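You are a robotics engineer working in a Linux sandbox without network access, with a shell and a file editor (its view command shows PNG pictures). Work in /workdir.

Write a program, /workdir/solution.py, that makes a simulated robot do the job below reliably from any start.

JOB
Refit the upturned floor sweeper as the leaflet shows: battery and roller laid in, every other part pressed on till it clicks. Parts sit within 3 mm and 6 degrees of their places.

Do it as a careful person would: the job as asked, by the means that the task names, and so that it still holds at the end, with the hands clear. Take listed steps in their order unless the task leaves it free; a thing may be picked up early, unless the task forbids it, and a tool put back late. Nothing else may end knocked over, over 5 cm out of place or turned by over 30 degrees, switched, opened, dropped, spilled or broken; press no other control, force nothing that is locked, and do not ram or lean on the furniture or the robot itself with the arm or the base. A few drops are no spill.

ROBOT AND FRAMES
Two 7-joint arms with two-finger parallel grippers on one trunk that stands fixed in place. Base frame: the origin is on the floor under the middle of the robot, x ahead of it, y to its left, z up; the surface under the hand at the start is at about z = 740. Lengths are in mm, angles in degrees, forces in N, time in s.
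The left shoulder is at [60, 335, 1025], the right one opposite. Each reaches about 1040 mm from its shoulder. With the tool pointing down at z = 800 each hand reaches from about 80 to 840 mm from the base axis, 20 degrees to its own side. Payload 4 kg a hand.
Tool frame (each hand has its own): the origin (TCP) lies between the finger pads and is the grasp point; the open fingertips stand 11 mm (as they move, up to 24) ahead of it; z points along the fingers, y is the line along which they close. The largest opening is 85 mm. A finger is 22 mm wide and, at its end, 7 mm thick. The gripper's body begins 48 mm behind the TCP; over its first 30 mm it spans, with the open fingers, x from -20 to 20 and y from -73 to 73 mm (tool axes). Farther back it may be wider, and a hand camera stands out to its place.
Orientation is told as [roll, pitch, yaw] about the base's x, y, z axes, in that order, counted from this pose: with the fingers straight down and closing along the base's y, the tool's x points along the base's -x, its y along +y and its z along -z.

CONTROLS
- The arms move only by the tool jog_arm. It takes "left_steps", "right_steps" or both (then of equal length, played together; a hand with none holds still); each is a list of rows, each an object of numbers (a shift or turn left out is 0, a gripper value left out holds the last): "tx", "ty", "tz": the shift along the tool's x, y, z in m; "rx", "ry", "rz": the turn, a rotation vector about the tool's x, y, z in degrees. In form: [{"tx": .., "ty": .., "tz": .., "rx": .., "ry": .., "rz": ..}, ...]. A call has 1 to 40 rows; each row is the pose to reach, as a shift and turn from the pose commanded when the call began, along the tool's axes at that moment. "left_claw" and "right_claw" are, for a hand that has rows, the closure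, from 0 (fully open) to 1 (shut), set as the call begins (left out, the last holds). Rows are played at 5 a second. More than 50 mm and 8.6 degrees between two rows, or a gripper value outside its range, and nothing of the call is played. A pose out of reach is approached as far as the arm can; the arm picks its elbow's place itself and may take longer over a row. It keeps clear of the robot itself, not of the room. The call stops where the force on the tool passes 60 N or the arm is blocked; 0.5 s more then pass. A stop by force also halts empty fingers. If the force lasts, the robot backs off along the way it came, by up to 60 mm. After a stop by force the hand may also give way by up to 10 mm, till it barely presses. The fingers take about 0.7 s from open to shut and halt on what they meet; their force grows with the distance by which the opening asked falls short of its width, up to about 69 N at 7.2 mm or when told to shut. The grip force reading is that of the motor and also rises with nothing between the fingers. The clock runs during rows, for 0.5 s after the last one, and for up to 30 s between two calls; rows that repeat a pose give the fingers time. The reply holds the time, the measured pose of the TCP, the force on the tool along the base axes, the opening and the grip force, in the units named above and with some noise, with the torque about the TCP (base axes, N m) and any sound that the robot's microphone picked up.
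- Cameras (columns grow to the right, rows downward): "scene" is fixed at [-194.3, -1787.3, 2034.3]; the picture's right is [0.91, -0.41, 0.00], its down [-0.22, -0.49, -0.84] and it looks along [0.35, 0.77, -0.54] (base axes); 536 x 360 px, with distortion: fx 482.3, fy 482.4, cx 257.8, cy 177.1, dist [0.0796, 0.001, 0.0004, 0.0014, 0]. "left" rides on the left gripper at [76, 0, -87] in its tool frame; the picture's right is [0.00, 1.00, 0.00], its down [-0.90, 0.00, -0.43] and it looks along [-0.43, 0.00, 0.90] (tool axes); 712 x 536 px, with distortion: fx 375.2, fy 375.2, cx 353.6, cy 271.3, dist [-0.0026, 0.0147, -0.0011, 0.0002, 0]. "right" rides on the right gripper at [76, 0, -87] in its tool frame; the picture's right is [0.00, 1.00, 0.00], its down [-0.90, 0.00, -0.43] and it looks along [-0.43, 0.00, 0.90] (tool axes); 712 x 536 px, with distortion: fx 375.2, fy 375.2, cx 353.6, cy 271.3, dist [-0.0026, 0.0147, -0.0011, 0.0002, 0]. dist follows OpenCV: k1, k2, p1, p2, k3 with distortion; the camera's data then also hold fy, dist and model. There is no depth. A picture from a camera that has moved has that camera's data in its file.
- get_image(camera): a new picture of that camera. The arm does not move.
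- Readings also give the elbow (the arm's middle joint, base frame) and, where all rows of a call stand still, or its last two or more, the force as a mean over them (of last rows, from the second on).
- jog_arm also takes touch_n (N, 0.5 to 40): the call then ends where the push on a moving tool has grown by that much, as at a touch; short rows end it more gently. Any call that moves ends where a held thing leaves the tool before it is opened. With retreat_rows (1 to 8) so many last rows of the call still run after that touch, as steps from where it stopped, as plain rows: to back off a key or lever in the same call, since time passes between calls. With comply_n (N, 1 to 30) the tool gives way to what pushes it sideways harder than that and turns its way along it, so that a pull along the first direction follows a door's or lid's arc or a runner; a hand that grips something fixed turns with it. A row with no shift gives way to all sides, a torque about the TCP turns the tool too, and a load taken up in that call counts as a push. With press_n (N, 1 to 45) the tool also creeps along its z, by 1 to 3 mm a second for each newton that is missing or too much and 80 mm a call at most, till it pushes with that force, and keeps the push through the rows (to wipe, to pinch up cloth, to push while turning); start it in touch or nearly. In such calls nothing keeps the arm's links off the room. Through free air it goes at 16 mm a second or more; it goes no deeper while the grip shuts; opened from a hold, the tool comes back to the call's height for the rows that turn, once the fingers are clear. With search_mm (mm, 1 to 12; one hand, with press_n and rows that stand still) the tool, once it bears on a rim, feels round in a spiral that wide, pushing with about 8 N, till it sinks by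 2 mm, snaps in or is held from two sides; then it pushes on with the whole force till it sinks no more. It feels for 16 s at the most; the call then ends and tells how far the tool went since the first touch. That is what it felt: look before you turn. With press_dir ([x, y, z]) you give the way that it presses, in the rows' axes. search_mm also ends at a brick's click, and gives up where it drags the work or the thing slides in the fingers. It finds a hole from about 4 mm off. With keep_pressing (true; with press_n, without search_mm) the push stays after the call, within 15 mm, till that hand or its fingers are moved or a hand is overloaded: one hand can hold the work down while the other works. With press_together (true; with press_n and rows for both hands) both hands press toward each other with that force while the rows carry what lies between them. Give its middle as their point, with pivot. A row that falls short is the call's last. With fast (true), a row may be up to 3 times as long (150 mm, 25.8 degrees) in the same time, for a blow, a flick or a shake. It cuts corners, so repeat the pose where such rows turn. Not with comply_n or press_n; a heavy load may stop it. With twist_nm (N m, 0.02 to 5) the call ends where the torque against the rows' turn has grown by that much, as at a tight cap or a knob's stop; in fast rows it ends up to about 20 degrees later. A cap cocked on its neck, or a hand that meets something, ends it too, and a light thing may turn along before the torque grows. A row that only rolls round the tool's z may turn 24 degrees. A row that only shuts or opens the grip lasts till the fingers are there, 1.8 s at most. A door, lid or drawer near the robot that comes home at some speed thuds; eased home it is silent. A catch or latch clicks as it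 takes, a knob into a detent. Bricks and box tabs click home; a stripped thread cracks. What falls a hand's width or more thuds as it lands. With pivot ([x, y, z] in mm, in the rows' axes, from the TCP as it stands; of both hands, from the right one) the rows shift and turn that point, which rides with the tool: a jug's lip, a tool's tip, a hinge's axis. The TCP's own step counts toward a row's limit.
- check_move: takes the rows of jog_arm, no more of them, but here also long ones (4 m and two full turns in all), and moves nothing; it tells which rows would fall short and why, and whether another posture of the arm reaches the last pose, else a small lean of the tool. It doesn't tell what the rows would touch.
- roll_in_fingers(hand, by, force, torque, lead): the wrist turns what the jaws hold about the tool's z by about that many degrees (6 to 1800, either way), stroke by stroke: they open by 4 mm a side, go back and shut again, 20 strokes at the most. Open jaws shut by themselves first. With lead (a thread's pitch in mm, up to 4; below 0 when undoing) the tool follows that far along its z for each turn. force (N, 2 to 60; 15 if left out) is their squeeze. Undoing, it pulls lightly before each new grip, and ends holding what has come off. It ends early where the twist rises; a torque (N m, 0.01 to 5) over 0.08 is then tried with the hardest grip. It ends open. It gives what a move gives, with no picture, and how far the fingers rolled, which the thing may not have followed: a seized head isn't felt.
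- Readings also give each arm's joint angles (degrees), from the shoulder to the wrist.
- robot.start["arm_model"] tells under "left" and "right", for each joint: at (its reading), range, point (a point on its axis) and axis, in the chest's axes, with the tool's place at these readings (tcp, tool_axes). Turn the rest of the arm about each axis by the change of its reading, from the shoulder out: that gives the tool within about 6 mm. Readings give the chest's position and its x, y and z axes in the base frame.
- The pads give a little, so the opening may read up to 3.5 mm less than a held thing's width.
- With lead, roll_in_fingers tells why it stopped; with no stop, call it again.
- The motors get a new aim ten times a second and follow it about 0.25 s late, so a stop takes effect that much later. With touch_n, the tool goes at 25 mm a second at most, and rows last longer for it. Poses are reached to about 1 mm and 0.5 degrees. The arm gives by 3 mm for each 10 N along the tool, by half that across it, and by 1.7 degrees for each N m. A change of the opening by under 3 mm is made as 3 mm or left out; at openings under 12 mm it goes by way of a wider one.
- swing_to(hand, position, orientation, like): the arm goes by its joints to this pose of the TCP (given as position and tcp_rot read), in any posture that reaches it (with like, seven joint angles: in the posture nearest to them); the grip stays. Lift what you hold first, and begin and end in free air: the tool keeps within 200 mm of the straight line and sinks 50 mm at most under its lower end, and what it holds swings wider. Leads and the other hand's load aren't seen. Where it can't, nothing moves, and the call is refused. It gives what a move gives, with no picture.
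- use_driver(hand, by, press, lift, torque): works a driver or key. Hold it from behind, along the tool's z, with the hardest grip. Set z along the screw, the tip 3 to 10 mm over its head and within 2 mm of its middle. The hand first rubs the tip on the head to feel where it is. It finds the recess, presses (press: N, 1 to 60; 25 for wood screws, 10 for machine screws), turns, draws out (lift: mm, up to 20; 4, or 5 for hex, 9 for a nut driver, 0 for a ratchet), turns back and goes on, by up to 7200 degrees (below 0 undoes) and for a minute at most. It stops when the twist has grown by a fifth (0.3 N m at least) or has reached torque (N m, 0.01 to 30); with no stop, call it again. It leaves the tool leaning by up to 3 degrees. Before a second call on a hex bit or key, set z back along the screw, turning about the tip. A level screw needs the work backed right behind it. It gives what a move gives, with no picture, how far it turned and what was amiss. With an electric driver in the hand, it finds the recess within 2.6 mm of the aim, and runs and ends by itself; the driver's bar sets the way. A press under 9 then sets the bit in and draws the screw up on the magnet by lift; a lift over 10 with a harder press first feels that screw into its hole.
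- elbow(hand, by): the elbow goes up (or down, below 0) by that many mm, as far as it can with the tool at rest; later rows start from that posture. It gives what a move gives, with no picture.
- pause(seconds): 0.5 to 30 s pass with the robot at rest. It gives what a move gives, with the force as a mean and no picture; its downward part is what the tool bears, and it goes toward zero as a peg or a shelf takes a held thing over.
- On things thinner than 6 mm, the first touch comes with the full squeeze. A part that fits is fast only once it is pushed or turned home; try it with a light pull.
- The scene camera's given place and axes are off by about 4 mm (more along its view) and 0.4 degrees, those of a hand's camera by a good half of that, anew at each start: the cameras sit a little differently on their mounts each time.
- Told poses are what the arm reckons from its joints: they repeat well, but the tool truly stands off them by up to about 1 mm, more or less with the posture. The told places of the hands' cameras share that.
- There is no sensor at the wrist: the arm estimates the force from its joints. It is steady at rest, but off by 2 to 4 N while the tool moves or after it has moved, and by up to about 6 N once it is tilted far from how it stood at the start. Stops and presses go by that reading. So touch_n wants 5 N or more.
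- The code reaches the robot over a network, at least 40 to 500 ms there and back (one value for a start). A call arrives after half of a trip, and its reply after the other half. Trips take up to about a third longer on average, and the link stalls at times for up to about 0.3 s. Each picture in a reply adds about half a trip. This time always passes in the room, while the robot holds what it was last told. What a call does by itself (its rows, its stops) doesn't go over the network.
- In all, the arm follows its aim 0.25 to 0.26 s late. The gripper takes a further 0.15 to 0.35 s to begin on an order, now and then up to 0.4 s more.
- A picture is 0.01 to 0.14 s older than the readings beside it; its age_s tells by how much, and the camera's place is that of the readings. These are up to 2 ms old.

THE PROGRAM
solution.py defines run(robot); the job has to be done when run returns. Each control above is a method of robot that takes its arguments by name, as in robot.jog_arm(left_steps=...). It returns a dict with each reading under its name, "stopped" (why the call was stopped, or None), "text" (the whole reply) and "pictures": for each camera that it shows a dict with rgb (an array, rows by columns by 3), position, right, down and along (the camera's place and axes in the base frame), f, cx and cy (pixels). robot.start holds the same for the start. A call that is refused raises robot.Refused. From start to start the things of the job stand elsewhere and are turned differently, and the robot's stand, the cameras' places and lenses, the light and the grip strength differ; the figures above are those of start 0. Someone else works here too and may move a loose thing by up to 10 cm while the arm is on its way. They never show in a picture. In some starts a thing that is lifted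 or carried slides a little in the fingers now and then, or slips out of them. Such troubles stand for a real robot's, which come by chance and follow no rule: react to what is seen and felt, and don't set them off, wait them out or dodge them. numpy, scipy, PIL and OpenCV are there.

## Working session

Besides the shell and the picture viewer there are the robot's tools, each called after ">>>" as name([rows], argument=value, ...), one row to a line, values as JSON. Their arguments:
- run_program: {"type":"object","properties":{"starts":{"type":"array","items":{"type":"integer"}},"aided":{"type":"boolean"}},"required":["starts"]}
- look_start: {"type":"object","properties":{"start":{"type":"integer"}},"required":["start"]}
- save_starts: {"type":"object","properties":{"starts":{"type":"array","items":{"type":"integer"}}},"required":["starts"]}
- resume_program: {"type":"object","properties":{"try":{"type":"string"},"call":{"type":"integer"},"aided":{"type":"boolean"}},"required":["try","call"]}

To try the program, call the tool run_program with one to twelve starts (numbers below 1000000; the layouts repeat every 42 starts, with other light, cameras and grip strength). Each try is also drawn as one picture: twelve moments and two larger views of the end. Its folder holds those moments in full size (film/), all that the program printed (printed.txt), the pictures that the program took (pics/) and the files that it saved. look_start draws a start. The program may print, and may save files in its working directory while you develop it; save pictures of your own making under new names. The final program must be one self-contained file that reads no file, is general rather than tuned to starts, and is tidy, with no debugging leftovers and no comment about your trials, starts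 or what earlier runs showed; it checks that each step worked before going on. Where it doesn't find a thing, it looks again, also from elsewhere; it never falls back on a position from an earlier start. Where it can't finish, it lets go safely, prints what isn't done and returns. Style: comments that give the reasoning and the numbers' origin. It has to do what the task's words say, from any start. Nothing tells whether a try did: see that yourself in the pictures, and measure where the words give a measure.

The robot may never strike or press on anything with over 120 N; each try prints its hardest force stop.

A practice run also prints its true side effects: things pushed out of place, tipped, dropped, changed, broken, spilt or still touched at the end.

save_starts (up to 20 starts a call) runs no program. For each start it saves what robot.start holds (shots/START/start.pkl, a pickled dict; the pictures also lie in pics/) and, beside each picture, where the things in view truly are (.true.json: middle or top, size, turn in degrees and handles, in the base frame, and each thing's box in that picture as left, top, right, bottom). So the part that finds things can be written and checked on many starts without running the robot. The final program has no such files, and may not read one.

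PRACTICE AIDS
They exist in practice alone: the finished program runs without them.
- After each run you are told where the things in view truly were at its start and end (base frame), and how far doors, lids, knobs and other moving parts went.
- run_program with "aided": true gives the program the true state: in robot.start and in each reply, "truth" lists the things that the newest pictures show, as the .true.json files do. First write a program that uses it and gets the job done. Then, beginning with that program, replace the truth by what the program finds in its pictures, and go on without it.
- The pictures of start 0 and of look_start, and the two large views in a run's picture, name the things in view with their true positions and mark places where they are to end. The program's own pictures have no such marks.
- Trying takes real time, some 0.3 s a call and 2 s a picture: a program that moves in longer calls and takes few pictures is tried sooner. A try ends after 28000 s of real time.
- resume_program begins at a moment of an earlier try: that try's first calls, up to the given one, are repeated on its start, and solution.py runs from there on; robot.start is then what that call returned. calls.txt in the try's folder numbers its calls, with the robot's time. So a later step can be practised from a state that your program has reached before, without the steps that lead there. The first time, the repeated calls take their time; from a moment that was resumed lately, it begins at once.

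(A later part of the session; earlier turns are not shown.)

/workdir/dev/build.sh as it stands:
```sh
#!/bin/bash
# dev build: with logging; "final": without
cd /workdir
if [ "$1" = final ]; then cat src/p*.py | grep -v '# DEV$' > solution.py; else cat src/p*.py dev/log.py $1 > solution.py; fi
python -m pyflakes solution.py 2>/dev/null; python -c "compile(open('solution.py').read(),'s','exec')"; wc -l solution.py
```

```bash
cd /workdir && cat src/p8*.py
```

```text
# ----------------------------------------------------------------------------
# The job.
# ----------------------------------------------------------------------------
# Where the left hand takes pictures of the table, as x, y and yaw; the right hand mirrors it.
SURVEY = [(610, 300, 15), (560, 450, 90), (560, 130, 90), (520, 60, 180), (540, 150, 270), (540, 330, 180)]
SECOND_SURVEY = [(700, 330, 180), (660, 520, 140), (620, 150, 150), (420, 560, 60), (380, 250, 0), (400, 30, 20)]
SURVEY_HEIGHT = 1040  # the fingers stay above the leaflet, the tallest thing there


def grip_prior(tool, T, width):
    """How firmly a held part is expected to stay as it was gripped: it slides and turns between the pads."""
    axes, pads = tool[:3, :3].T, apply(tool, (fingertip(width) - 5) * Z) - T[:3, 3]
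    to_pads = np.block([[axes, axes @ np.cross(pads, np.eye(3))], [np.zeros((3, 3)), axes]])
    return to_pads.T @ stiffness(2, 0.7, 1.5, 2, 3, 2) @ to_pads


class Job:
    def __init__(self, robot):
        self.robot, self.scene = robot, Scene()
        self.arms = [Arm(robot, side) for side in ("left", "right")]

    # Moving about ---------------------------------------------------------
    def move(self, arm, path, **options):
        """Play a path to its end; False if a touch that was asked for ended it."""
        width, feeling = arm.width, {"touch_n", "press_n"} & set(options)
        arrived = arm.jog(path, **options)
        if not (arrived or feeling or arm.reply["stopped"]) and apart(arm.tool, path[-1])[0] < 30:
            arrived = arm.jog(straight(arm.tool, path[-1], 10) + path[-1:], **options)  # the arm was only late
        if arm.held:
            thing = arm.held
            thing.pose = arm.tool @ arm.hold
            # Fingers that lose their part close further.
            if arm.width < width - 3 or "left the tool" in str(arm.reply["stopped"]):
                arm.held = None
                raise Lost(f"the {thing.part.name} slipped out of the fingers")
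        if not (arrived or feeling):
            raise Trouble(f"the {arm.side} arm did not get through: {arm.reply['stopped']}")
        return arrived

    def headroom(self, arm, tools, terrain):
        """How far the hand and what it holds could sink at each pose, keeping a safe distance for travel."""
        ends, rest = hand_cloud(round(arm.width))
        gaps = [clearance(tools, ends, terrain, 12) - 10, clearance(tools, rest, terrain, 20) - 15]
        if arm.held:
            gaps.append(clearance(tools, np.float32(apply(arm.hold, arm.held.model.points)), terrain, 12) - 10)
        return np.min(gaps, 0)

    def raised(self, arm, tool):
        """The pose, lifted as far as travel needs."""
        return shift(z=-min(0, self.headroom(arm, tool[None], Terrain(self.scene.solids(arm.held)))[0])) @ tool

    def lifted(self, arm, path, terrain):
        """A path raised in one arch over what lies under it. A held part stays low, so that a slip does no harm."""
        tools = np.array([arm.tool] + path)
        floor = tools[:, 2, 3] - self.headroom(arm, tools, terrain)
        if not arm.held:  # the empty hand passes over any part, even one that has been moved
            lowest = (tools[:, 2, :3] @ np.vstack(hand_cloud(round(arm.width))).T).min(1)
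            floor = np.maximum(floor, TABLE + 100 - lowest)
        floor = np.minimum(np.maximum.accumulate(floor), np.maximum.accumulate(floor[::-1])[::-1])
        steps_off = abs(np.arange(len(tools)) - np.arange(len(tools))[:, None])
        tools[:, 2, 3] = np.maximum(tools[:, 2, 3], (floor - 25 * (steps_off - 1).clip(0)).max(1))
        return tools

    def travel(self, arm, goal):
        """Go to the goal by a way that is short and low, and keeps the joints off their limits."""
        if arm.tangled():
            self.untangle(arm)
        terrain = Terrain(self.scene.solids(arm.held))
        tools = min((self.lifted(arm, path, terrain) for path in arm.ways_to(goal)),
                    key=lambda way: len(way) / 4 + way[:, 2, 3].max() / 10 - min(15, arm.posture(way[1:])[0].min()))
        self.move(arm, straight(arm.tool, tools[0], 25) + list(tools[1:]) + straight(tools[-1], goal, 25) + [goal])

    def untangle(self, arm):
        """Bring an arm back to its usual posture, high over everything. Where it can't, it has to work as it is."""
        note("UNTANGLE", arm.joints)  # DEV
        inward = arm.shoulder - arm.tool[:3, 3]
        back = unit(inward * (1, 1, 0)) * (np.linalg.norm(inward) > 650)  # a stretched arm can't rise that far
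        arm.jog(straight(arm.tool, shift(*100 * back + (1100 - arm.tool[2, 3]) * Z) @ arm.tool))
        try:
            arm.swing(self.rest(arm))
        except Trouble:  # a swing that turns the tool less is more easily found
            arm.jog(straight(arm.tool, arm.upright(arm.tool)))
            with suppress(Trouble):
                arm.swing(arm.upright(arm.tool))

    def rest(self, arm):
        """Where a hand waits: high up on its own side, out of the other one's way."""
        return shift(380, 480 * arm.sign, 1080) @ turn(Z, 90 * arm.sign) @ DOWN

    def parked(self, arm):
        return apart(arm.tool, self.rest(arm))[0] < 30

    def park(self, arm):
        if not self.parked(arm):
            self.travel(arm, self.rest(arm))

    def other(self, arm):
        return self.arms[arm is self.arms[0]]

    def use(self, arm):
        """Clear the table for this arm."""
        self.park(self.other(arm))

    # Looking --------------------------------------------------------------
    def tour(self, stations):
        """Pictures of the whole table, by one hand after the other."""
        views = []
        for arm in self.arms:
            self.use(arm)
            for x, y, yaw in stations:
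                self.travel(arm, shift(x, arm.sign * y, SURVEY_HEIGHT) @ turn(Z, arm.sign * yaw) @ DOWN)
                views.append(arm.look())
                views[-1].move(arm.camera.accord)
        return views

    def survey(self):
        """Find everything on the table; what the first round of pictures misses is sought from other places."""
        views = [View(self.robot.start["pictures"][arm.side], arm.camera, arm.width) for arm in self.arms]
        for stations in SURVEY, SECOND_SURVEY:
            views += self.tour(stations)
            if self.scene.calibrate(views):
                self.scene.review(views, WHOLE_TABLE, on_sweeper=False)
                if all(thing.pose is not None for thing in self.scene.things):
                    break
        if self.scene.mat is None:
            raise Trouble("the sweeper was not found")

    def look_around(self, point, start_yaw):
        """Review the table around a point, from three sides."""
        point, views = np.r_[point[:2], TABLE + 40], []
        arm = self.arms[int(point[1] < 0)]
        self.use(arm)
        outward = unit((point - arm.shoulder) * (1, 1, 0))
        for yaw in start_yaw + np.array([0, 120, 240]):
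            # 40 mm aside and 190 mm back puts the point in the middle of the picture. Far off, the tool has to lean.
            stand_off = turn(-Z, arm.sign * yaw) @ shift(40, 0, -190)
            tools = np.array([self.raised(arm, shift(*point) @ lean(slope * outward - Z) @ stand_off)
                              for slope in (0, 0.2, -0.2, 0.4, 0.7, 1.1)])
            for tool in tools[arm.posture(tools)[0] > 5][:1]:
                self.travel(arm, tool)
                views.append(arm.look())
        self.scene.review(views, (point - (240, 240, 46), point + (240, 240, 98)), on_sweeper=True)

    def look_for(self, thing):
        """Find a part again: around its last place, all over the table, and on the sweeper."""
        last, thing.pose, thing.doubts = thing.pose, None, 0
        if last is not None:
            self.look_around(last[:3, 3], 40)
        for stations in SURVEY, SECOND_SURVEY:
            if thing.pose is None:
                self.scene.review(self.tour(stations), WHOLE_TABLE, on_sweeper=False)
            if thing.pose is None:
                self.look_around(self.scene.sweeper.pose[:3, 3], 40 + 60 * (stations is SURVEY))
        return thing.pose is not None

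    def find_sweeper(self, arm, views):
        """The sweeper has been moved: find it in these pictures, and in more from higher up if need be."""
        scene, last = self.scene, self.scene.sweeper.pose
        box = last[:3, 3] - (280, 280, 76), last[:3, 3] + (280, 280, 20)
        for rise in 60, 60, 0:
            masked = scene.solids(scene.sweeper, *scene.parts)
            masked += [(arm.held.model, view.tool @ arm.hold)
                       for view in views if arm.held and view.camera is arm.camera]
            for _, guess in search(SWEEPER, Evidence(views, SWEEPER.colours, *box, masked), [], 0, [last])[:1]:
                scene.sweeper.pose = guess
                support, T = scene.sweeper_in(views[-1])
                note("found sweeper", support, T)  # DEV
                if support > SURE + 0.1:
                    scene.sweeper.pose = levelled(SWEEPER, T)
                    return
            if rise:
                self.move(arm, straight(arm.tool, shift(z=rise) @ arm.tool, 20))
                views.append(arm.look())
        scene.sweeper.pose = last
        raise Trouble("the sweeper is not where it was")

    def watch(self, arm, thing):
        """Set the other hand's camera to see the thing from the side: one picture hardly tells depth and tilt."""
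        helper, model = self.other(arm), thing.model
        middle, hand = apply(thing.pose, model.middle), hand_solid(round(arm.width))
        tools = np.array([shift(*middle) @ turn(Z, bearing) @ turn(Y, slant) @ DOWN @ turn(Z, yaw) @ shift(55, 0, -210)
                          for slant in (25, 40, 55) for bearing in range(0, 360, 20) for yaw in range(0, 360, 45)])
        margin, roll = helper.posture(tools)
        wrists = tools[:, :3, 3] - helper.hand * tools[:, :3, 2] - apply(arm.tool, -arm.hand * Z)
        index = np.flatnonzero((margin > 15) & (helper.sign * wrists[:, 1] > 180))
        index = index[self.headroom(helper, tools[index], Terrain(self.scene.solids())) > 10]
        own_sight, points = middle - (arm.tool @ arm.camera.mount)[:3, 3], apply(thing.pose, model.patches[::5])
        worth = {}
        for k in index:
            eye = (tools[k] @ helper.camera.mount)[:3, 3]
            shown = 1 - hand.hides(apply(inv(arm.tool), points), apply(inv(arm.tool), eye), 1.5).mean()
            # Past 55 degrees from above, the marks on the sweeper's floor get too flat to measure.
            # A sight along the line on which the fingers close shows best how far the part has slid between them.
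            sight = unit(middle - eye)
            worth[k] = (shown + np.sin(np.radians(angle(sight, own_sight))) - abs(angle(-sight, Z) - 50) / 50
                        + 0.8 * min(abs(sight @ arm.tool[:3, 1]), 0.6)
                        + min(margin[k], 35) / 100 - abs(roll[k] - helper.roll) / 1000)
        for k in sorted(worth, key=worth.get, reverse=True):
            if hand.distance(apply(inv(arm.tool) @ tools[k], np.vstack(hand_cloud(OPENING)))).min() > 50:
                self.travel(helper, tools[k])
                return

    def look_at_sweeper(self, arm):
        """This hand's picture, the other's unless it is parked, and the sweeper's pose there (None if it had moved)."""
        views, helper = [arm.look()], self.other(arm)
        if not self.parked(helper):
            views.append(helper.look())
            views[1].hands.append((hand_solid(round(arm.width)), arm.tool))
        sweeper = self.scene.refit_sweeper(views)
        if sweeper is None:
            self.find_sweeper(arm, views)
        return views, sweeper

    # Handling a part ------------------------------------------------------
    def pick(self, thing, seat):
        """Take the part on the first leg of its way to the seat. Returns the arm and that leg's goal."""
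        scene, part = self.scene, thing.part
        terrain = Terrain(scene.solids(thing))
        leg = route(part, thing.pose, scene.sweeper.pose @ seat, scene.spots(thing), self.arms, terrain, thing.failed)
        if leg is None:
            self.nudge(thing)
            raise Lost(f"no grip leads the {part.name} to its seat")
        arm, grip, width, goal = leg
        note("route", part.name, arm.side, width, thing.pose @ grip @ DOWN, goal)  # DEV
        self.use(arm)
        self.travel(arm, self.raised(arm, shift(z=15) @ thing.pose @ grip @ shift(z=-35)))
        as_planned = scene.refit(thing, [arm.look()], [thing.pose])
        tool = thing.pose @ grip
        if not as_planned or arm.posture(tool[None])[0][0] < 0:
            thing.doubts += 1
            raise Trouble(f"the {part.name} lies otherwise than planned")
        # The fingers open as widely as there is room for, which forgives an error in the part's place.
        opening = max(min(OPENING, width + 2 * gap) for gap in (GAP, 7, 10)
                      if gap == GAP or room(tool[None], width + 2 * gap, terrain)[0] >= 0)
        before = tool @ shift(z=-30)
        self.move(arm, straight(arm.tool, before, 15) + [before] * 3, width=opening)
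        self.move(arm, straight(arm.tool, tool, 5) + [tool], touch_n=10)
        thing.failed.append((grip, width))
        if apart(arm.tool, tool)[0] > 3:
            raise Lost(f"the fingers met something on their way to the {part.name}")
        self.move(arm, [arm.tool], width=0)
        if not -4.5 < arm.width - width < 2.5:  # the pads give by up to 3.5 mm
            self.move(arm, [arm.tool], width=opening)
            raise Lost(f"the fingers did not close on the {part.name} as planned")
        thing.failed.pop()
        arm.held, arm.hold = thing, inv(grip)
        thing.origin, thing.presses, thing.doubts, thing.absent = thing.pose, 0, 0, []
        arm.sounds.clear()
        return arm, goal

    def nudge(self, thing):
        """Push a part out of a spot that is too tight for any grip. The push ends if the part meets something."""
        points, bare = self.scene.mat
        push = best_push(thing.part, thing.pose, self.scene.solids(thing), points[bare > 15], self.arms)
        if push:
            arm, start, step = push
            note("NUDGE", start, step)  # DEV
            self.use(arm)
            self.travel(arm, self.raised(arm, shift(z=20) @ start))
            self.move(arm, [arm.tool], width=0)
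            if self.move(arm, straight(arm.tool, start, 5), touch_n=8):
                self.move(arm, straight(arm.tool, shift(*step) @ start, 5), touch_n=8)
            self.withdraw(arm)

    def let_go(self, arm):
        """Open the fingers a little and draw them back."""
        arm.held = None
        self.move(arm, [arm.tool], width=min(OPENING, arm.width + 2 * GAP + 1))
        self.withdraw(arm)

    def withdraw(self, arm):
        """Draw the empty fingers back, and open them fully."""
        back = arm.tool @ shift(z=-35)
        if not arm.jog(straight(arm.tool, back, 12)):  # after a push, the first rows only take that push off
            self.move(arm, straight(arm.tool, back, 12))
        up = shift(z=20) @ arm.tool
        self.move(arm, straight(arm.tool, up, 12) + [up] * 3, width=OPENING)

    def refit_held(self, arm, views):
        """Measure how the part sits in the fingers. It may have slid or swung between the pads."""
        model, expected = arm.held.model, arm.tool @ arm.hold
        pads = arm.tool @ shift(z=fingertip(arm.width) - 5)
        slides = [np.eye(4), shift(4), shift(-4), shift(z=4), shift(z=9)] + [turn(Y, by) for by in (8, -8, 18, -18)]
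        starts = [pads @ slide @ inv(pads) @ expected for slide in slides]
        if model is BRUSH:  # its round hub can also roll between them
            starts += [expected @ turn(Z, yaw) for yaw in (-24, -12, 12, 24)]
        fits = [fit(model, T, views, grip_prior(arm.tool, T, arm.width), reaches=reaches)
                for T, reaches in [(expected, FINE)] + [(T, WIDE) for T in starts]]
        supports = np.array([edge_support(model, T, views)[0] for T in fits])
        T = fits[np.argmax(supports > supports.max() - 0.02)]  # among equals, the one that has slid least
        if model is ROLLER:  # only its end blocks show its roll, so a change has to explain 20 px more of their edges
            rolled = [nearest_twin(model, other, expected) for other in arm.held.part.lookalikes(T)]
            fits = [fit(model, other, views, grip_prior(arm.tool, other, arm.width), FINE)
                    for other in rolled if apart(other, expected)[1] < 27]
            T = max([T] + fits, key=lambda other: merit(model, other, views, []) + 20 * (other is T))
        note("held", supports[0], supports.max(), offset(arm.hold, inv(arm.tool) @ T) * (1, 1, 1, 57.3, 57.3, 57.3))  # DEV
        record("held", name=arm.held.part.name, expected=expected, T=T, views=views, width=arm.width)  # DEV
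        if supports.max() < SURE - 0.08:  # in the fingers' shade, edges are fainter
            raise Lost(f"the {arm.held.part.name} does not sit in the fingers as thought")
        arm.hold, arm.held.pose = inv(arm.tool) @ T, T

    def handiest(self, arm, goals):
        """Of these poses of the held part and their twins, the one best reached. The last pose is a last resort."""
        twins = arm.held.part.twins
        goals = np.vstack([goal @ twins for goal in goals])
        tools = goals @ inv(arm.hold)
        costs = strain(tools, arm.width, [arm], Terrain(self.scene.solids(arm.held)))[0]
        costs[-len(twins):] = 100 + costs[-len(twins):].clip(0, 100)
        margin, roll = arm.posture(tools)
        way = np.linalg.norm(tools[:, :3, 3] - arm.tool[:3, 3], axis=1) / 300 + abs(roll - arm.roll) / 200
        return goals[(costs + way - margin.clip(None, 0)).argmin()]

    def set_down(self, arm, goals):
        """Set the held part down in one of these poses."""
        goal = self.handiest(arm, goals)
        self.travel(arm, self.raised(arm, shift(z=10) @ goal @ inv(arm.hold)))
        self.lower(arm, shift(z=-4) @ goal)
        self.let_go(arm)

    def line_up(self, arm, place):
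        """Bring the held part just over a place in the sweeper's frame. Returns that place's pose, as last seen."""
        scene, thing = self.scene, arm.held
        over = shift(z=4 - apply(place, thing.model.corners)[:, 2].min()) @ place
        for _ in range(5):
            if apart(thing.pose, scene.sweeper.pose @ over)[0] > 25:
                self.use(arm)
                self.travel(arm, self.raised(arm, shift(z=6) @ scene.sweeper.pose @ over @ inv(arm.hold)))
            if self.parked(self.other(arm)):
                self.watch(arm, thing)
            views, sweeper = self.look_at_sweeper(arm)
            if sweeper is None:
                continue
            self.refit_held(arm, views)
            record("goal", goal=sweeper @ place)  # DEV
            error = offset(thing.pose, sweeper @ over)
            note("error", error * (1, 1, 1, 57.3, 57.3, 57.3))  # DEV
            tool = sweeper @ over @ inv(arm.hold)
            self.move(arm, straight(arm.tool, tool, 5) + [tool])
            if np.linalg.norm(arm.force) > 15:  # in free air the reading is off by 6 N at most, plus the part's weight
                raise Trouble(f"the hand met something while lining up the {thing.part.name}")
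            # A correction under 2.5 mm and 2.3 degrees is made exactly enough to need no second look.
            if np.linalg.norm(error[:2]) < 2.5 and np.linalg.norm(error[3:]) < 0.04:
                break
        else:
            raise Trouble(f"the {thing.part.name} could not be lined up")
        for _ in range(4):  # the joints stick, so that a move ends up to 1 mm off
            miss = offset(thing.pose, sweeper @ over)[:3] * (1, 1, 0)
            note("miss", miss)  # DEV
            if np.linalg.norm(miss) < 0.6:
                break
            self.move(arm, [shift(*0.6 * miss) @ arm.tool] * 2)
        return sweeper @ place

    def lower(self, arm, goal):
        """Lower the held part straight down to its goal. Returns how far over it the part has stopped."""
        end = shift(z=goal[2, 3] - arm.held.pose[2, 3]) @ arm.tool
        self.move(arm, straight(arm.tool, end, 3) + [end], touch_n=8)  # twice the force reading's stated error
        note("down", offset(arm.held.pose, goal)[:3])  # DEV
        return arm.held.pose[2, 3] - goal[2, 3]

    def press(self, arm, force, further=0, **options):
        """Push straight down, then ease off: the arm is a spring, and would go on pushing."""
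        self.move(arm, [arm.tool] * 8, press_n=force, press_dir=-Z, **options)
        if further and "snap" not in arm.sounds:
            arm.jog([shift(z=-further) @ arm.tool] * 4)
        self.move(arm, [arm.tool] * 5, press_n=4, press_dir=-Z)

    def corner_in(self, arm, seat):
        """Start the roller in its trough, which leaves its end blocks only 0.5 mm all round and has no chamfer.

        Tipped both ways, it enters with one corner and 1.3 mm more to spare. That corner is pushed
        against the end wall, then the whole edge against the side wall, and the walls guide the rest.
        """
        corner = np.array([-79, -14, -8])
        level = shift(*seat[:3, 3]) @ turn(Z, heading(seat[:3, 0])) @ shift(z=16)  # its blocks' feet level with the rim
        path = [arm.tool]
        for x, y, z, pitch, roll in ((1.3, 1.3, 3, 2.5, 8), (1.3, 1.3, -2.3, 2.5, 8),      # the corner goes in,
                                     (-1.3, 1.3, -2.3, 2.5, 8), (-1.3, 1.3, -2.3, 0, 8),   # to the end wall,
                                     (-0.5, -1.3, -2.3, 0, 8), (-0.5, -1.3, -2.8, 0, 0),   # to the side wall,
                                     (0, 0, -2.8, 0, 0)):                                  # and to the middle
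            tipped = level @ shift(*corner + (x, y, z)) @ turn(Y, -pitch) @ turn(X, roll) @ shift(*-corner) @ inv(level)
            tool = tipped @ shift(*(level - seat)[:3, 3]) @ seat @ inv(arm.hold)
            path += between(path[-1], tool, wrap(spin(tool) - spin(path[-1])), 3)[:-1] + [tool] * 3
        self.move(arm, path[1:])

    def lay_in(self, arm, seat, drop):
        """Put the held part into its seat and let go. Pressed in the grip, it would slide or roll between the pads."""
        thing, sweeper = arm.held, self.scene.sweeper
        place = inv(sweeper.pose) @ self.handiest(arm, [sweeper.pose @ shift(z=drop) @ seat])
        inside = max(3.5, thing.model.peg / 2)  # a catch holds a part up by under 3.3 mm, a rim by 4 or more
        for attempt in range(3):
            goal = self.line_up(arm, place)
            above = arm.tool
            if thing.model is ROLLER:
                self.corner_in(arm, shift(z=-drop) @ goal)
            if self.lower(arm, goal) > inside and attempt and thing.model is not ROLLER:
                self.press(arm, 10, search_mm=4)
                note("searched", offset(thing.pose, goal)[:3])  # DEV
            if thing.pose[2, 3] - goal[2, 3] < inside:
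                break
            for _ in range(2):  # the first move only takes the push off
                self.move(arm, straight(arm.tool, shift(*(above - arm.tool)[2, 3] * Z) @ arm.tool, 5))
        else:
            raise Trouble(f"the {thing.part.name} did not go in")
        self.let_go(arm)
        self.inspect(arm, thing, shift(z=-drop) @ place)

    def press_home(self, thing, seat):
        """Press a part that stands in its seat with the shut fingertips."""
        scene = self.scene
        tops = apply(scene.sweeper.pose @ seat, thing.part.twins[:2, :3, :3] @ thing.part.push)
        tools = np.array([shift(*top + 10 * Z) @ lean(slope * unit(top * (1, 1, 0)) - Z)
                          @ turn(Z, yaw) @ shift(z=-fingertip(0))
                          for top in tops for slope in (0, 0.2, 0.4) for yaw in range(0, 360, 30)])
        ways = [[np.dot(apart(arm.tool, tool), (1 / 500, 1 / 300)) for tool in tools] for arm in self.arms]
        costs = strain(tools, 0, self.arms, Terrain(scene.solids())) + ways
        if not np.isfinite(costs.min()):
            raise Trouble(f"no hand reaches the {thing.part.name} to press it")
        which, index = np.unravel_index(costs.argmin(), costs.shape)
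        arm, tool = self.arms[which], inv(scene.sweeper.pose) @ tools[index]
        self.use(arm)
        self.travel(arm, self.raised(arm, shift(z=20) @ tools[index]))
        if self.look_at_sweeper(arm)[1] is None:
            raise Lost("the sweeper has been moved")
        tool = scene.sweeper.pose @ tool
        self.move(arm, straight(arm.tool, tool, 5) + [tool], width=0)
        arm.sounds.clear()
        if self.move(arm, straight(arm.tool, shift(z=-18) @ arm.tool, 3), touch_n=8):  # 8 mm past the part's top
            thing.absent.append(thing.pose)  # an empty well can look much like its part
            raise Lost(f"the fingertips did not meet the {thing.part.name}")
        # 45 N is the most that press_n gives; 7 mm further add about 9 N for a stiff catch.
        self.press(arm, 45, further=7)
        thing.presses += 1
        self.withdraw(arm)
        if "snap" not in arm.sounds:
            self.watch(arm, thing)
        self.inspect(arm, thing, seat)

    def inspect(self, arm, thing, seat):
        """Measure a part that has just been let go over its seat. A click tells that it is level and right down."""
        thing.clicked |= "snap" in arm.sounds
        views, sweeper = self.look_at_sweeper(arm)
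        self.park(self.other(arm))
        if sweeper is None:
            raise Lost("the sweeper has been moved")
        self.scene.refit(thing, views, [sweeper @ seat] + [thing.pose] * (not thing.clicked))
        record("inspect", name=thing.part.name, expected=sweeper @ seat, T=thing.pose, views=views, width=arm.width)  # DEV
        thing.pose = self.scene.sweeper.pose @ inv(sweeper) @ thing.pose

    def advance(self, thing, seat):
        """One leg of a part's way: pick it up, then set it down turned or put it into its seat."""
        arm, goal = self.pick(thing, seat)
        drop = (inv(self.scene.sweeper.pose) @ goal - seat)[:3, 3]
        if np.linalg.norm(drop) < 20:
            self.lay_in(arm, seat, drop[2])
        else:
            self.set_down(arm, [goal])
            if all(angle(goal[2, :3], up) > 1 for up in thing.part.rests):
                raise Lost(f"the {thing.part.name} has been let tip over")

    def free_hands(self):
        """After a mishap: set a part that is still held down at a free spot or where it came from, and draw back."""
        for arm in self.arms:
            if thing := arm.held:
                self.use(arm)
                self.set_down(arm, placings(thing.model, [thing.pose[2, :3]], self.scene.spots(thing)) + [thing.origin])
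            elif arm.width < OPENING - 2:
                self.let_go(arm)

    def fit_in(self, thing):
        """Bring one part into its seat, starting over whenever something goes wrong."""
        scene, part = self.scene, thing.part
        lost = thing.pose is None
        for _ in range(25):  # a part takes two to five steps; the rest is for mishaps
            try:
                self.free_hands()
                if lost and not self.look_for(thing):
                    break
                lost = False
                seat = min(scene.free_seats(part), key=lambda seat: apart(scene.sweeper.pose @ seat, thing.pose)[0])
                error = part.error(thing.pose, scene.sweeper.pose @ seat)
                note("state", part.name, error, thing.clicked)  # DEV
                # A catch holds its part a little high and askew, but a turn stays once it has clicked.
                stands_in = (error < ((3, 6, 12, 3.5) if part.push else (2.5, 2.5, 5, 5))).all()
                if thing.clicked or (stands_in and (not part.push or thing.presses == 3)):
                    thing.seat = seat
                    if part.push and not thing.clicked:
                        print(f"Not sure: the {part.name} is in its place, but was not heard to click.")
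                    elif max(error[:2]) > 3 or max(error[2:]) > 6:  # the job's limits
                        print(f"Not sure: the {part.name} has clicked, but seems to sit askew.")
                    return
                if stands_in:
                    self.press_home(thing, seat)
                else:
                    self.advance(thing, seat)
            except Trouble as trouble:
                note("TROUBLE", trouble)  # DEV
                lost = lost or isinstance(trouble, Lost) or any(arm.held for arm in self.arms)
        raise Trouble(f"the {part.name} " + ("was not found" if thing.pose is None else "would not go into its place"))

    def give_up(self):
        """Leave everything at rest and the hands clear, as far as they still move."""
        with suppress(Trouble):
            self.free_hands()
        for arm in self.arms:
            with suppress(Trouble):
                if arm.held:  # with no way to a free spot, it is set down where it is
                    self.lower(arm, shift(z=TABLE - arm.held.pose[2, 3]) @ arm.held.pose)
                    self.let_go(arm)
                self.park(arm)

    def run(self):
        try:
            self.survey()
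            for thing in self.scene.parts:
                self.fit_in(thing)
            for arm in self.arms:
                self.park(arm)
        except Trouble as trouble:
            self.give_up()
            left = [thing.part.name for thing in self.scene.parts if thing.seat is None]
            print(f"Not done: {trouble}. Still to be fitted: {', '.join(left) or 'nothing'}.")


def run(robot):
    robot = Logged(robot)  # DEV
    Job(robot).run()
```

```bash
cd /workdir && cp -r src tmp/src_039 && dev/build.sh && cat dev/odd.sh && cat dev/x_drop.py | head -60
```

```text
2120 solution.py
#!/bin/bash
python /workdir/dev/sum.py $1 | cut -c1-${2:-260} | grep -vE '^[ 0-9]{3} [a-z]+ [LR] w[0-9]+ tilt\([-0-9,]*\)( h0\.[5-9][0-9](\([-0-9,]*\))?)* d-?[0-6]\.[0-9]( S\([01]\.[0-9],-?[0-2]\.[0-9],[0-4],[01]\.[0-9]\))?( \[snap45\] S\([01]\.[0-9],-?0\.[0-9],0,[01]\.[0-9]\))?$' | grep -v '^$'


# experiment: every part is dropped once on its first carry
_move, _fit_in = Job.move, Job.fit_in
_dropped, _rng = [], np.random.default_rng()
def _mv(self, arm, path, **options):
    thing = arm.held
    if thing and _dropped.count(id(thing)) < 2 and len(path) > 9 and not options:
        _dropped.append(id(thing))
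        r = np.array([np.linalg.norm((apply(T @ arm.hold, thing.model.middle) - self.scene.sweeper.pose[:3, 3])[:2]) for T in path])
        gap = np.flatnonzero((r > 130) & (r < 200))
        k = _rng.choice(gap) if len(gap) and _rng.random() < 0.55 else _rng.integers(4, min(15, len(path)))
        k = int(np.clip(k, 3, len(path) - 1))
        _move(self, arm, path[:k - 1])
        arm.jog(path[k - 1:k + 2], width=min(OPENING, arm.width + 25))
        thing.pose = path[k] @ arm.hold; arm.held = None
        note("DROP", thing.part.name, int(k), len(path), thing.pose)
        raise Lost("dropped on purpose")
    return _move(self, arm, path, **options)
def _fi(self, thing):
    try:
        _fit_in(self, thing)
    except Trouble as t:
        note("FAILED", t); print("FAILED", t, "at call", self.robot._n)
        self.free_hands()
Job.move, Job.fit_in = _mv, _fi
```

```bash
cd /workdir && cat src/p6*.py
```

```text
# ----------------------------------------------------------------------------
# Grips: where the fingers can take a part, and where the hand then has room.
# ----------------------------------------------------------------------------
GAP = 4.0  # between pad and part while the fingers go in or out


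def cloud(pieces, spacing):
    """The corners of convex pieces, and points on their edges about `spacing` apart."""
    corners, between_corners = [], []
    for hull in map(ConvexHull, pieces):
        corners.append(hull.points[hull.vertices])
        for triangle in hull.points[hull.simplices]:
            between_corners += [along_edge(a, b, spacing / 2)[0] for a, b in zip(triangle, np.roll(triangle, 1, 0))]
    points = np.vstack(corners + between_corners)
    return np.float32(points[np.unique(np.round(points / spacing), axis=0, return_index=True)[1]])


@functools.cache
def hand_cloud(width):
    """Points on the fingers' ends, and on the rest of the hand."""
    pieces = finger_pieces(width)
    return cloud(pieces[:2] + pieces[5:7], 5), cloud(pieces[2:5] + pieces[7:] + HAND_PIECES, 16)


def clearance(poses, points, terrain, radius):
    """For each pose, the least height of the points over the terrain around them."""
    poses = np.float32(poses)
    world = (poses[:, :3, :3].reshape(-1, 3) @ points.T).reshape(len(poses), 3, len(points)) + poses[:, :3, 3:]
    return (world[:, 2] - terrain.under(world.swapaxes(1, 2), radius)).min(1)


def room(tools, width, terrain):
    """How far the hand could sink at each pose, less 1 mm for the fingers' ends and 6 for the rest."""
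    ends, rest = hand_cloud(round(width))
    spare = clearance(tools, ends, terrain, 2) - 1
    free = spare >= 0
    spare[free] = np.minimum(spare[free], clearance(tools[free], rest, terrain, 12) - 6)
    return spare


@dataclass(eq=False)
class Part:
    """A kind of part: its seats in the sweeper's frame, and how it can be handled."""

    name: str
    model: Model
    seats: list
    pinches: list            # pairs of opposite faces: middle, closing direction, width, and a cost if the pair is poor
    rests: list              # directions that can point up when it stands on the bare mat
    push: tuple = None       # where fingertips can press it home, if it is of the kind that clicks
    drops: tuple = (0,)      # heights over its seat from which it may slide in, where the fingers can't follow
    twins: list = None       # turns that make no difference in its seat; by default the model's
    leans: list = ()         # its rests if it lies on its back: from a steep lean it drops upright
    mixups: list = ()        # moves to poses that a picture hardly tells from the true one

    def __post_init__(self):
        self.twins = np.array(self.twins or self.model.twins)

    def lookalikes(self, T):
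        if self.model is ROLLER:  # it rests on one of its twelve flats, or between two chocks on a corner
            T = T @ turn(X, -heading(T[2, 2:0:-1]))
        return [T @ move for move in self.mixups]

    def error(self, T, seat):
        """How far the part at T is off a seat: sideways (at the sweeper's floor), upward, in tilt and in yaw."""
        T = min((inv(seat) @ T @ twin for twin in self.twins), key=lambda T: apart(T, np.eye(4))[1])
        aside = apply(T, -self.seats[0][2, 3] * Z)[:2]
        yaw = abs(heading(T[:3, 0])) * (self.model is not CASTOR)  # the castor is round
        return np.array([np.linalg.norm(aside), T[2, 3], angle(T[:3, 2], Z), yaw])

    def grips(self):
        """The tool's poses in the part's frame, with the width and the cost of each.

        A grip costs more the less of the pads it covers and the farther they are from the part's middle.
        """
        plane = np.array([(x, 0, z) for x in np.arange(-45, 45, 1.5) for z in np.arange(-45, 45, 1.5)])
        grips = []
        for middle, axis, width, *poor in self.pinches:
            frame = shift(*middle) @ swing(Y, axis)
            touched = [plane[abs(self.model.distance(apply(frame, plane + side * width / 2 * Y))) < 0.3]
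                       for side in (1, -1)]
            for slant in range(0, 360, 15):
                x, y, z = apply(inv(frame @ turn(Y, slant)), self.model.surface).T
                contacts = [apply(turn(Y, -slant), points) for points in touched]
                weight = apply(inv(frame @ turn(Y, slant)), self.model.middle)
                ranked = []
                for aside, depth in itertools.product((0, -7, 7), (-4, -2, 0, 1.5, 3, 4.5, 7, 10, 13, 17, 22)):
                    # A finger is 22 wide, up to 13 thick and 38 long; behind it the links spread out.
                    in_way = ((abs(x - aside) < 12) & (z < depth + 1)
                              & (abs(y) > width / 2 + 0.6) & (abs(y) < width / 2 + GAP + 14))
                    pads = [c[(abs(c[:, 0] - aside) < 10) & (c[:, 2] < depth - 0.5) & (c[:, 2] > depth - 35)]
                            for c in contacts]
                    area = 1.5 ** 2 * min(map(len, pads))
                    if area > 12 and not (in_way | (abs(x - aside) < 24) & (z < depth - 40)).any():
                        lever = np.linalg.norm(np.vstack(pads).mean(0) - weight)
                        ranked.append((150 / area + lever / 20 + abs(aside) / 10 + sum(poor), aside, depth))
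                for cost, aside, depth in ranked:
                    # A shallower grip is only worth keeping if no other one is as shallow and better.
                    if all(other[0] >= cost for other in ranked if other[1] == aside and other[2] < depth):
                        tool = frame @ turn(Y, slant) @ shift(aside, 0, depth - fingertip(width))
                        grips += [(tool @ half_turn, width, cost) for half_turn in turns(2)]
        return tuple(map(np.array, zip(*grips)))

    def holds(self, T, arms, terrain):
        """For the part at T: the cost of each grip, by arm, twin and grip. It is infinite where it can't be."""
        grips, widths, _ = self.grips
        tools = ((T @ self.twins)[:, None] @ grips).reshape(-1, 4, 4)
        costs = np.full((len(arms), len(tools)), np.inf)
        for width in set(widths):  # the tool may lean by up to 63 degrees: beyond that the wrist nears the table
            index = np.flatnonzero((np.tile(widths, len(self.twins)) == width) & (tools[:, 2, 2] < -0.45))
            costs[:, index] = strain(tools[index], width, arms, terrain)
        return costs.reshape(len(arms), len(self.twins), -1)


def strain(tools, width, arms, terrain):
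    """What it costs each arm to stand at each tool pose: lean, lack of room, joints near limits, reaching across."""
    spare = room(tools, width + 2 * GAP, terrain)
    free = np.flatnonzero(spare >= 0)
    spare = np.minimum(spare[free], room(tools[free], width, terrain))
    costs = np.full((len(arms), len(tools)), np.inf)
    for row, arm in zip(costs, arms):
        margin, roll = arm.posture(tools[free])
        cost = (6 * (1 + tools[free, 2, 2]) + 2 * abs(tools[free, 2, 1]) + 1 / (1 + spare.clip(0))
                + (20 - margin).clip(0) / 5 + (roll / 200) ** 2 + (-arm.sign * tools[free, 1, 3]).clip(0) / 100)
        row[free] = np.where((margin > 2) & (spare >= 0), cost, np.inf)
    return costs


def flip(height):
    """The move that turns a part over about that height."""
    return shift(z=2 * height) @ turn(X, 180)


def leaning(*axes):
    """Directions that point up when a part leans steeply about one of the axes, or lies on its back."""
    return [turn(axis, tilt)[:3, 2] for axis in axes for tilt in (60, 70)] + [-Z]


PICK = 8.0   # the cost of one more pick, on the scale of the costs of grips and postures
POOR = 20.0  # the cost of a grip on an edge, a stem or an arm: it is only for fetching a fallen part
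FLATS, CORNERS = ([turn(X, first + 30 * k)[:3, 2] for k in range(6)] for first in (0, 15))  # round the roller
PARTS = [  # in the leaflet's order
    Part("battery", BATTERY, [shift(0, 60, -42)],
         [((0, 0, 31), Y, 8), ((0, 0, 31), X, 30), ((0, 0, 13), Y, 38), ((0, 0, 13), X, 72), ((0, 0, 17.75), Z, 35.5),
          ((0, 11, 13), Z, 26, POOR), ((26, 0, 13), Z, 26, POOR)],
         [Z, Y, X], drops=(0, 8, 16)),
    Part("battery cover", COVER, [shift(0, 60, 0)],
         [((0, 0, 8), Y, 11.4), ((0, 0, 8), X, 38), ((0, 0, 1.5), Y, 50), ((0, 0, -3), Y, 38),
          ((0, 0, -3), X, 72, POOR), ((0, 14, -1.5), Z, 9, POOR), ((29, 0, -1.5), Z, 9, POOR)],
         [Z], (0, 0, 12.8), leans=leaning(X, Y)),
    Part("roller", ROLLER, [shift(0, -14, -8)],
         [((x, 0, 0), axis, 33.4) for axis in FLATS for x in (0, -30, 30)]
         + [((0, 0, 0), axis, 33.4, 4) for axis in CORNERS],
         FLATS, drops=(11,), twins=turns(2, X), mixups=turns(24, X)[:12]),
    Part("roller guard", GUARD, [shift(0, -14, 0)],
         [((0, 0, 4.5), Y, 57), ((35, 0, 4.5), Y, 57), ((0, 23.5, 4.5), Y, 10), ((0, 23.5, 4.5), Z, 9, POOR),
          ((40, 23.5, 4.5), Y, 10, POOR), ((-40, 23.5, 4.5), Y, 10, POOR), ((78, 0, 4.5), X, 14, POOR)],
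         [Z], (55, 23.5, 9), leans=leaning(Y), mixups=[flip(4.5)]),
    Part("drive unit", DRIVE, [shift(side * 113, 0, -35) for side in (1, -1)],
         [((0, 0, 46), X, 20), ((0, 0, 20), X, 42), ((0, 0, 30.5), Z, 61), ((0, 0, 37), Y, 55.4),
          ((15, 0, 17.5), Z, 35, POOR)],
         [Z, Y, X], (0, 0, 61)),
    Part("ball castor", CASTOR, [shift(0, 121, 0)], [((0, 0, 5.75), Y, 34), ((0, 0, -7), Y, 8, POOR)],
         [unit((1, 0, 1))], (0, 0, 24), leans=[X, unit((1, 0, 1))],
         mixups=[shift(z=6) @ turn(axis, 14) @ shift(z=-6) for axis in (X, Y, -X, -Y)]),
    Part("side brush", BRUSH, [shift(side * 90, 88, 0) for side in (1, -1)],
         [((0, 0, 6), X, 25.4), ((0, -8, 6), Z, 12, POOR), ((0, 0, -5), X, 8, POOR), ((0, 19, 7.8), X, 4, POOR)],
         [turn(X, -43)[:3, 2]], (0, 0, 12), leans=leaning(X, -X)),  # it tips onto its stem and two arms
]


def placings(model, ups, spots):
    """Poses of a model standing on each spot, with each of these directions up, in twelve yaws."""
    poses = [turn(Z, yaw) @ swing(up, Z) @ shift(*-model.middle) for up in ups for yaw in range(0, 360, 30)]
    return [shift(*spot - apply(T, model.corners)[:, 2].min() * Z) @ T for spot in spots for T in poses]


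def route(part, start, seat, spots, arms, terrain, failed=()):
    """The first leg of the cheapest way from a pose to the seat, if any: the arm, its grip and width, the part's goal.

    Where no grip suits both ends, the part is set down in between, turned as needed.
    Grips like those that have failed (within 8 degrees) cost more.
    """
    grips, widths, quality = part.grips
    for grip, width in failed:
        alike = (grips[:, :3, 2] @ (part.twins @ grip)[:, :3, 2].T).max(1) > 0.99
        quality = quality + 3 * (alike & (widths == width))

    def holds(T):
        return part.holds(T, arms, terrain)

    first = holds(start)
    if not np.isfinite(first.min()):  # in a tight spot the fingertips may graze the ground: they go in by touch
        first = holds(shift(z=2) @ start)
    if not np.isfinite(first.min()):
        return None
    goals = [shift(z=drop) @ seat for drop in part.drops]
    arrivals = np.array([holds(goal).min(1) + drop / 4 for goal, drop in zip(goals, part.drops)])
    above = [spot + 12 * Z for spot in spots]  # a part that is to tip over anyway needn't touch down
    if (first.min(1) + quality + arrivals).min() > 2 * PICK:
        overturned = part.leans and start[2, 2] < -0.5
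        lying = placings(part.model, part.leans, above) if overturned else placings(part.model, part.rests, spots)
        if lying:
            # The mat is preferred to a board, which has holes and can slide.
            there = np.array([holds(T).min(1) + (apart(start, T)[0] + apart(T, seat)[0]) / 600
                              + 3 * (terrain.under(T[:3, 3]) > TABLE) for T in lying])
            onward = arrivals.min(0)
            for _ in range(3):
                through = there + (there + quality + onward).min((1, 2), keepdims=True) + PICK
                onward = np.minimum(onward, through.min(0))
            goals, arrivals = goals + lying, np.vstack([arrivals, through])
    if spots and not np.isfinite((first.min(1) + arrivals).min()):
        # With no whole way in sight, it is fetched out into the open and let drop from as nearly upright as can be.
        up = start[2, :3]
        ups = [turn(np.cross(up, Z), by)[:3, :3] @ up for by in np.arange(0, angle(up, Z) + 1, 15)]
        goals = placings(part.model, ups, above[:4])
        arrivals = np.array([holds(T).min(1) + angle(T[:3, 2], Z) / 5 for T in goals])
    total = first.min(1) + quality + arrivals
    if not np.isfinite(total.min()):
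        return None
    goal, arm, grip = np.unravel_index(total.argmin(), total.shape)
    return arms[arm], part.twins[first[arm, :, grip].argmin()] @ grips[grip], widths[grip], goals[goal]


@functools.cache
def stances():
    """Poses of the shut hand, leaning every way, with its fingertips standing on the origin."""
    tools = [turn(Z, bearing) @ turn(Y, slant) @ DOWN @ turn(Z, yaw) @ shift(z=-fingertip(0))
             for slant in (8, 22, 38, 55) for bearing in range(0, 360, 30) for yaw in range(0, 360, 30)]
    return np.array([shift(z=-apply(T, hand_cloud(0)[0])[:, 2].min()) @ T for T in tools])


def slides(part, T, terrain, mat, arms):
    """Straight slides of the part at T that meet nothing and end on the table: (worth, direction, length).

    A slide is worth more the more grips and room it opens up, for a pushed part also turns and strays.
    """
    body, middle = apply(T, part.model.surface), apply(T, part.model.middle)
    foot = body[:, 2].min()
    for bearing in range(0, 360, 15):
        way = turn(Z, bearing)[:3, 0]
        for length in range(10, 151, 10):
            moved, end = body + length * way, middle + length * way
            ground = terrain.under(end, -10)
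            if (terrain.under(moved, -2) - moved[:, 2]).max() > 2 or ground < foot - 20:  # a board is 18 high
                break
            if length in (20, 40, 70, 110, 150) and (ground > TABLE or abs(mat - end)[:, :2].max(1).min() < 3):
                grips = np.isfinite(part.holds(shift(*length * way) @ T, arms, terrain)).sum()
                before, after = terrain.room_around(np.array([middle, end]), terrain.height < foot + 3).clip(0, 100)
                if grips or after > before + 10:
                    yield 3 * np.log1p(grips) + 10 * (grips > 0) + after / 10 - length / 50, way, length


def best_push(part, T, others, mat, arms):
    """The fingertip push that best frees the part at T, if any: the arm, its first pose and its shift."""
    terrain, occupied = Terrain(others), Terrain(others + [(part.model, T)])
    middle = apply(T, part.model.middle)
    body = apply(T, part.model.surface) - middle
    best, least = None, np.inf
    for worth, way, length in sorted(slides(part, T, terrain, mat, arms), key=lambda slide: -slide[0]):
        across = np.cross(Z, way)
        # The fingertips start 17 mm behind the part. Low down and in line with its middle, they neither tip
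        # nor turn it; but in a tight spot they may have to push off the middle, or from over a board.
        for aside, height in itertools.product((0, 0.25, -0.25), (5, 23)):
            line = aside * np.ptp(body @ across)
            met = body[(abs(body @ across - line) < 12) & (body[:, 2] > body[:, 2].min() + height + 2)]
            cost = 16 * abs(aside) + height / 6 - worth
            if cost > least or not len(met):
                continue
            tip = middle + ((met @ way).min() - 17) * way + line * across + (body[:, 2].min() + height) * Z
            tools, step = shift(*tip) @ stances(), (length + 10) * way
            costs = cost + strain(tools, 0, arms, occupied)
            free = np.flatnonzero(np.isfinite(costs).any(0))
            for share in 0.25, 0.5, 0.75, 1:
                costs[:, free] += strain(shift(*share * step) @ tools[free], 0, arms, terrain) / 4
            if costs.min() < least:
                arm, index = np.unravel_index(costs.argmin(), costs.shape)
                best, least = (arms[arm], tools[index], step), costs.min()
    return best
```

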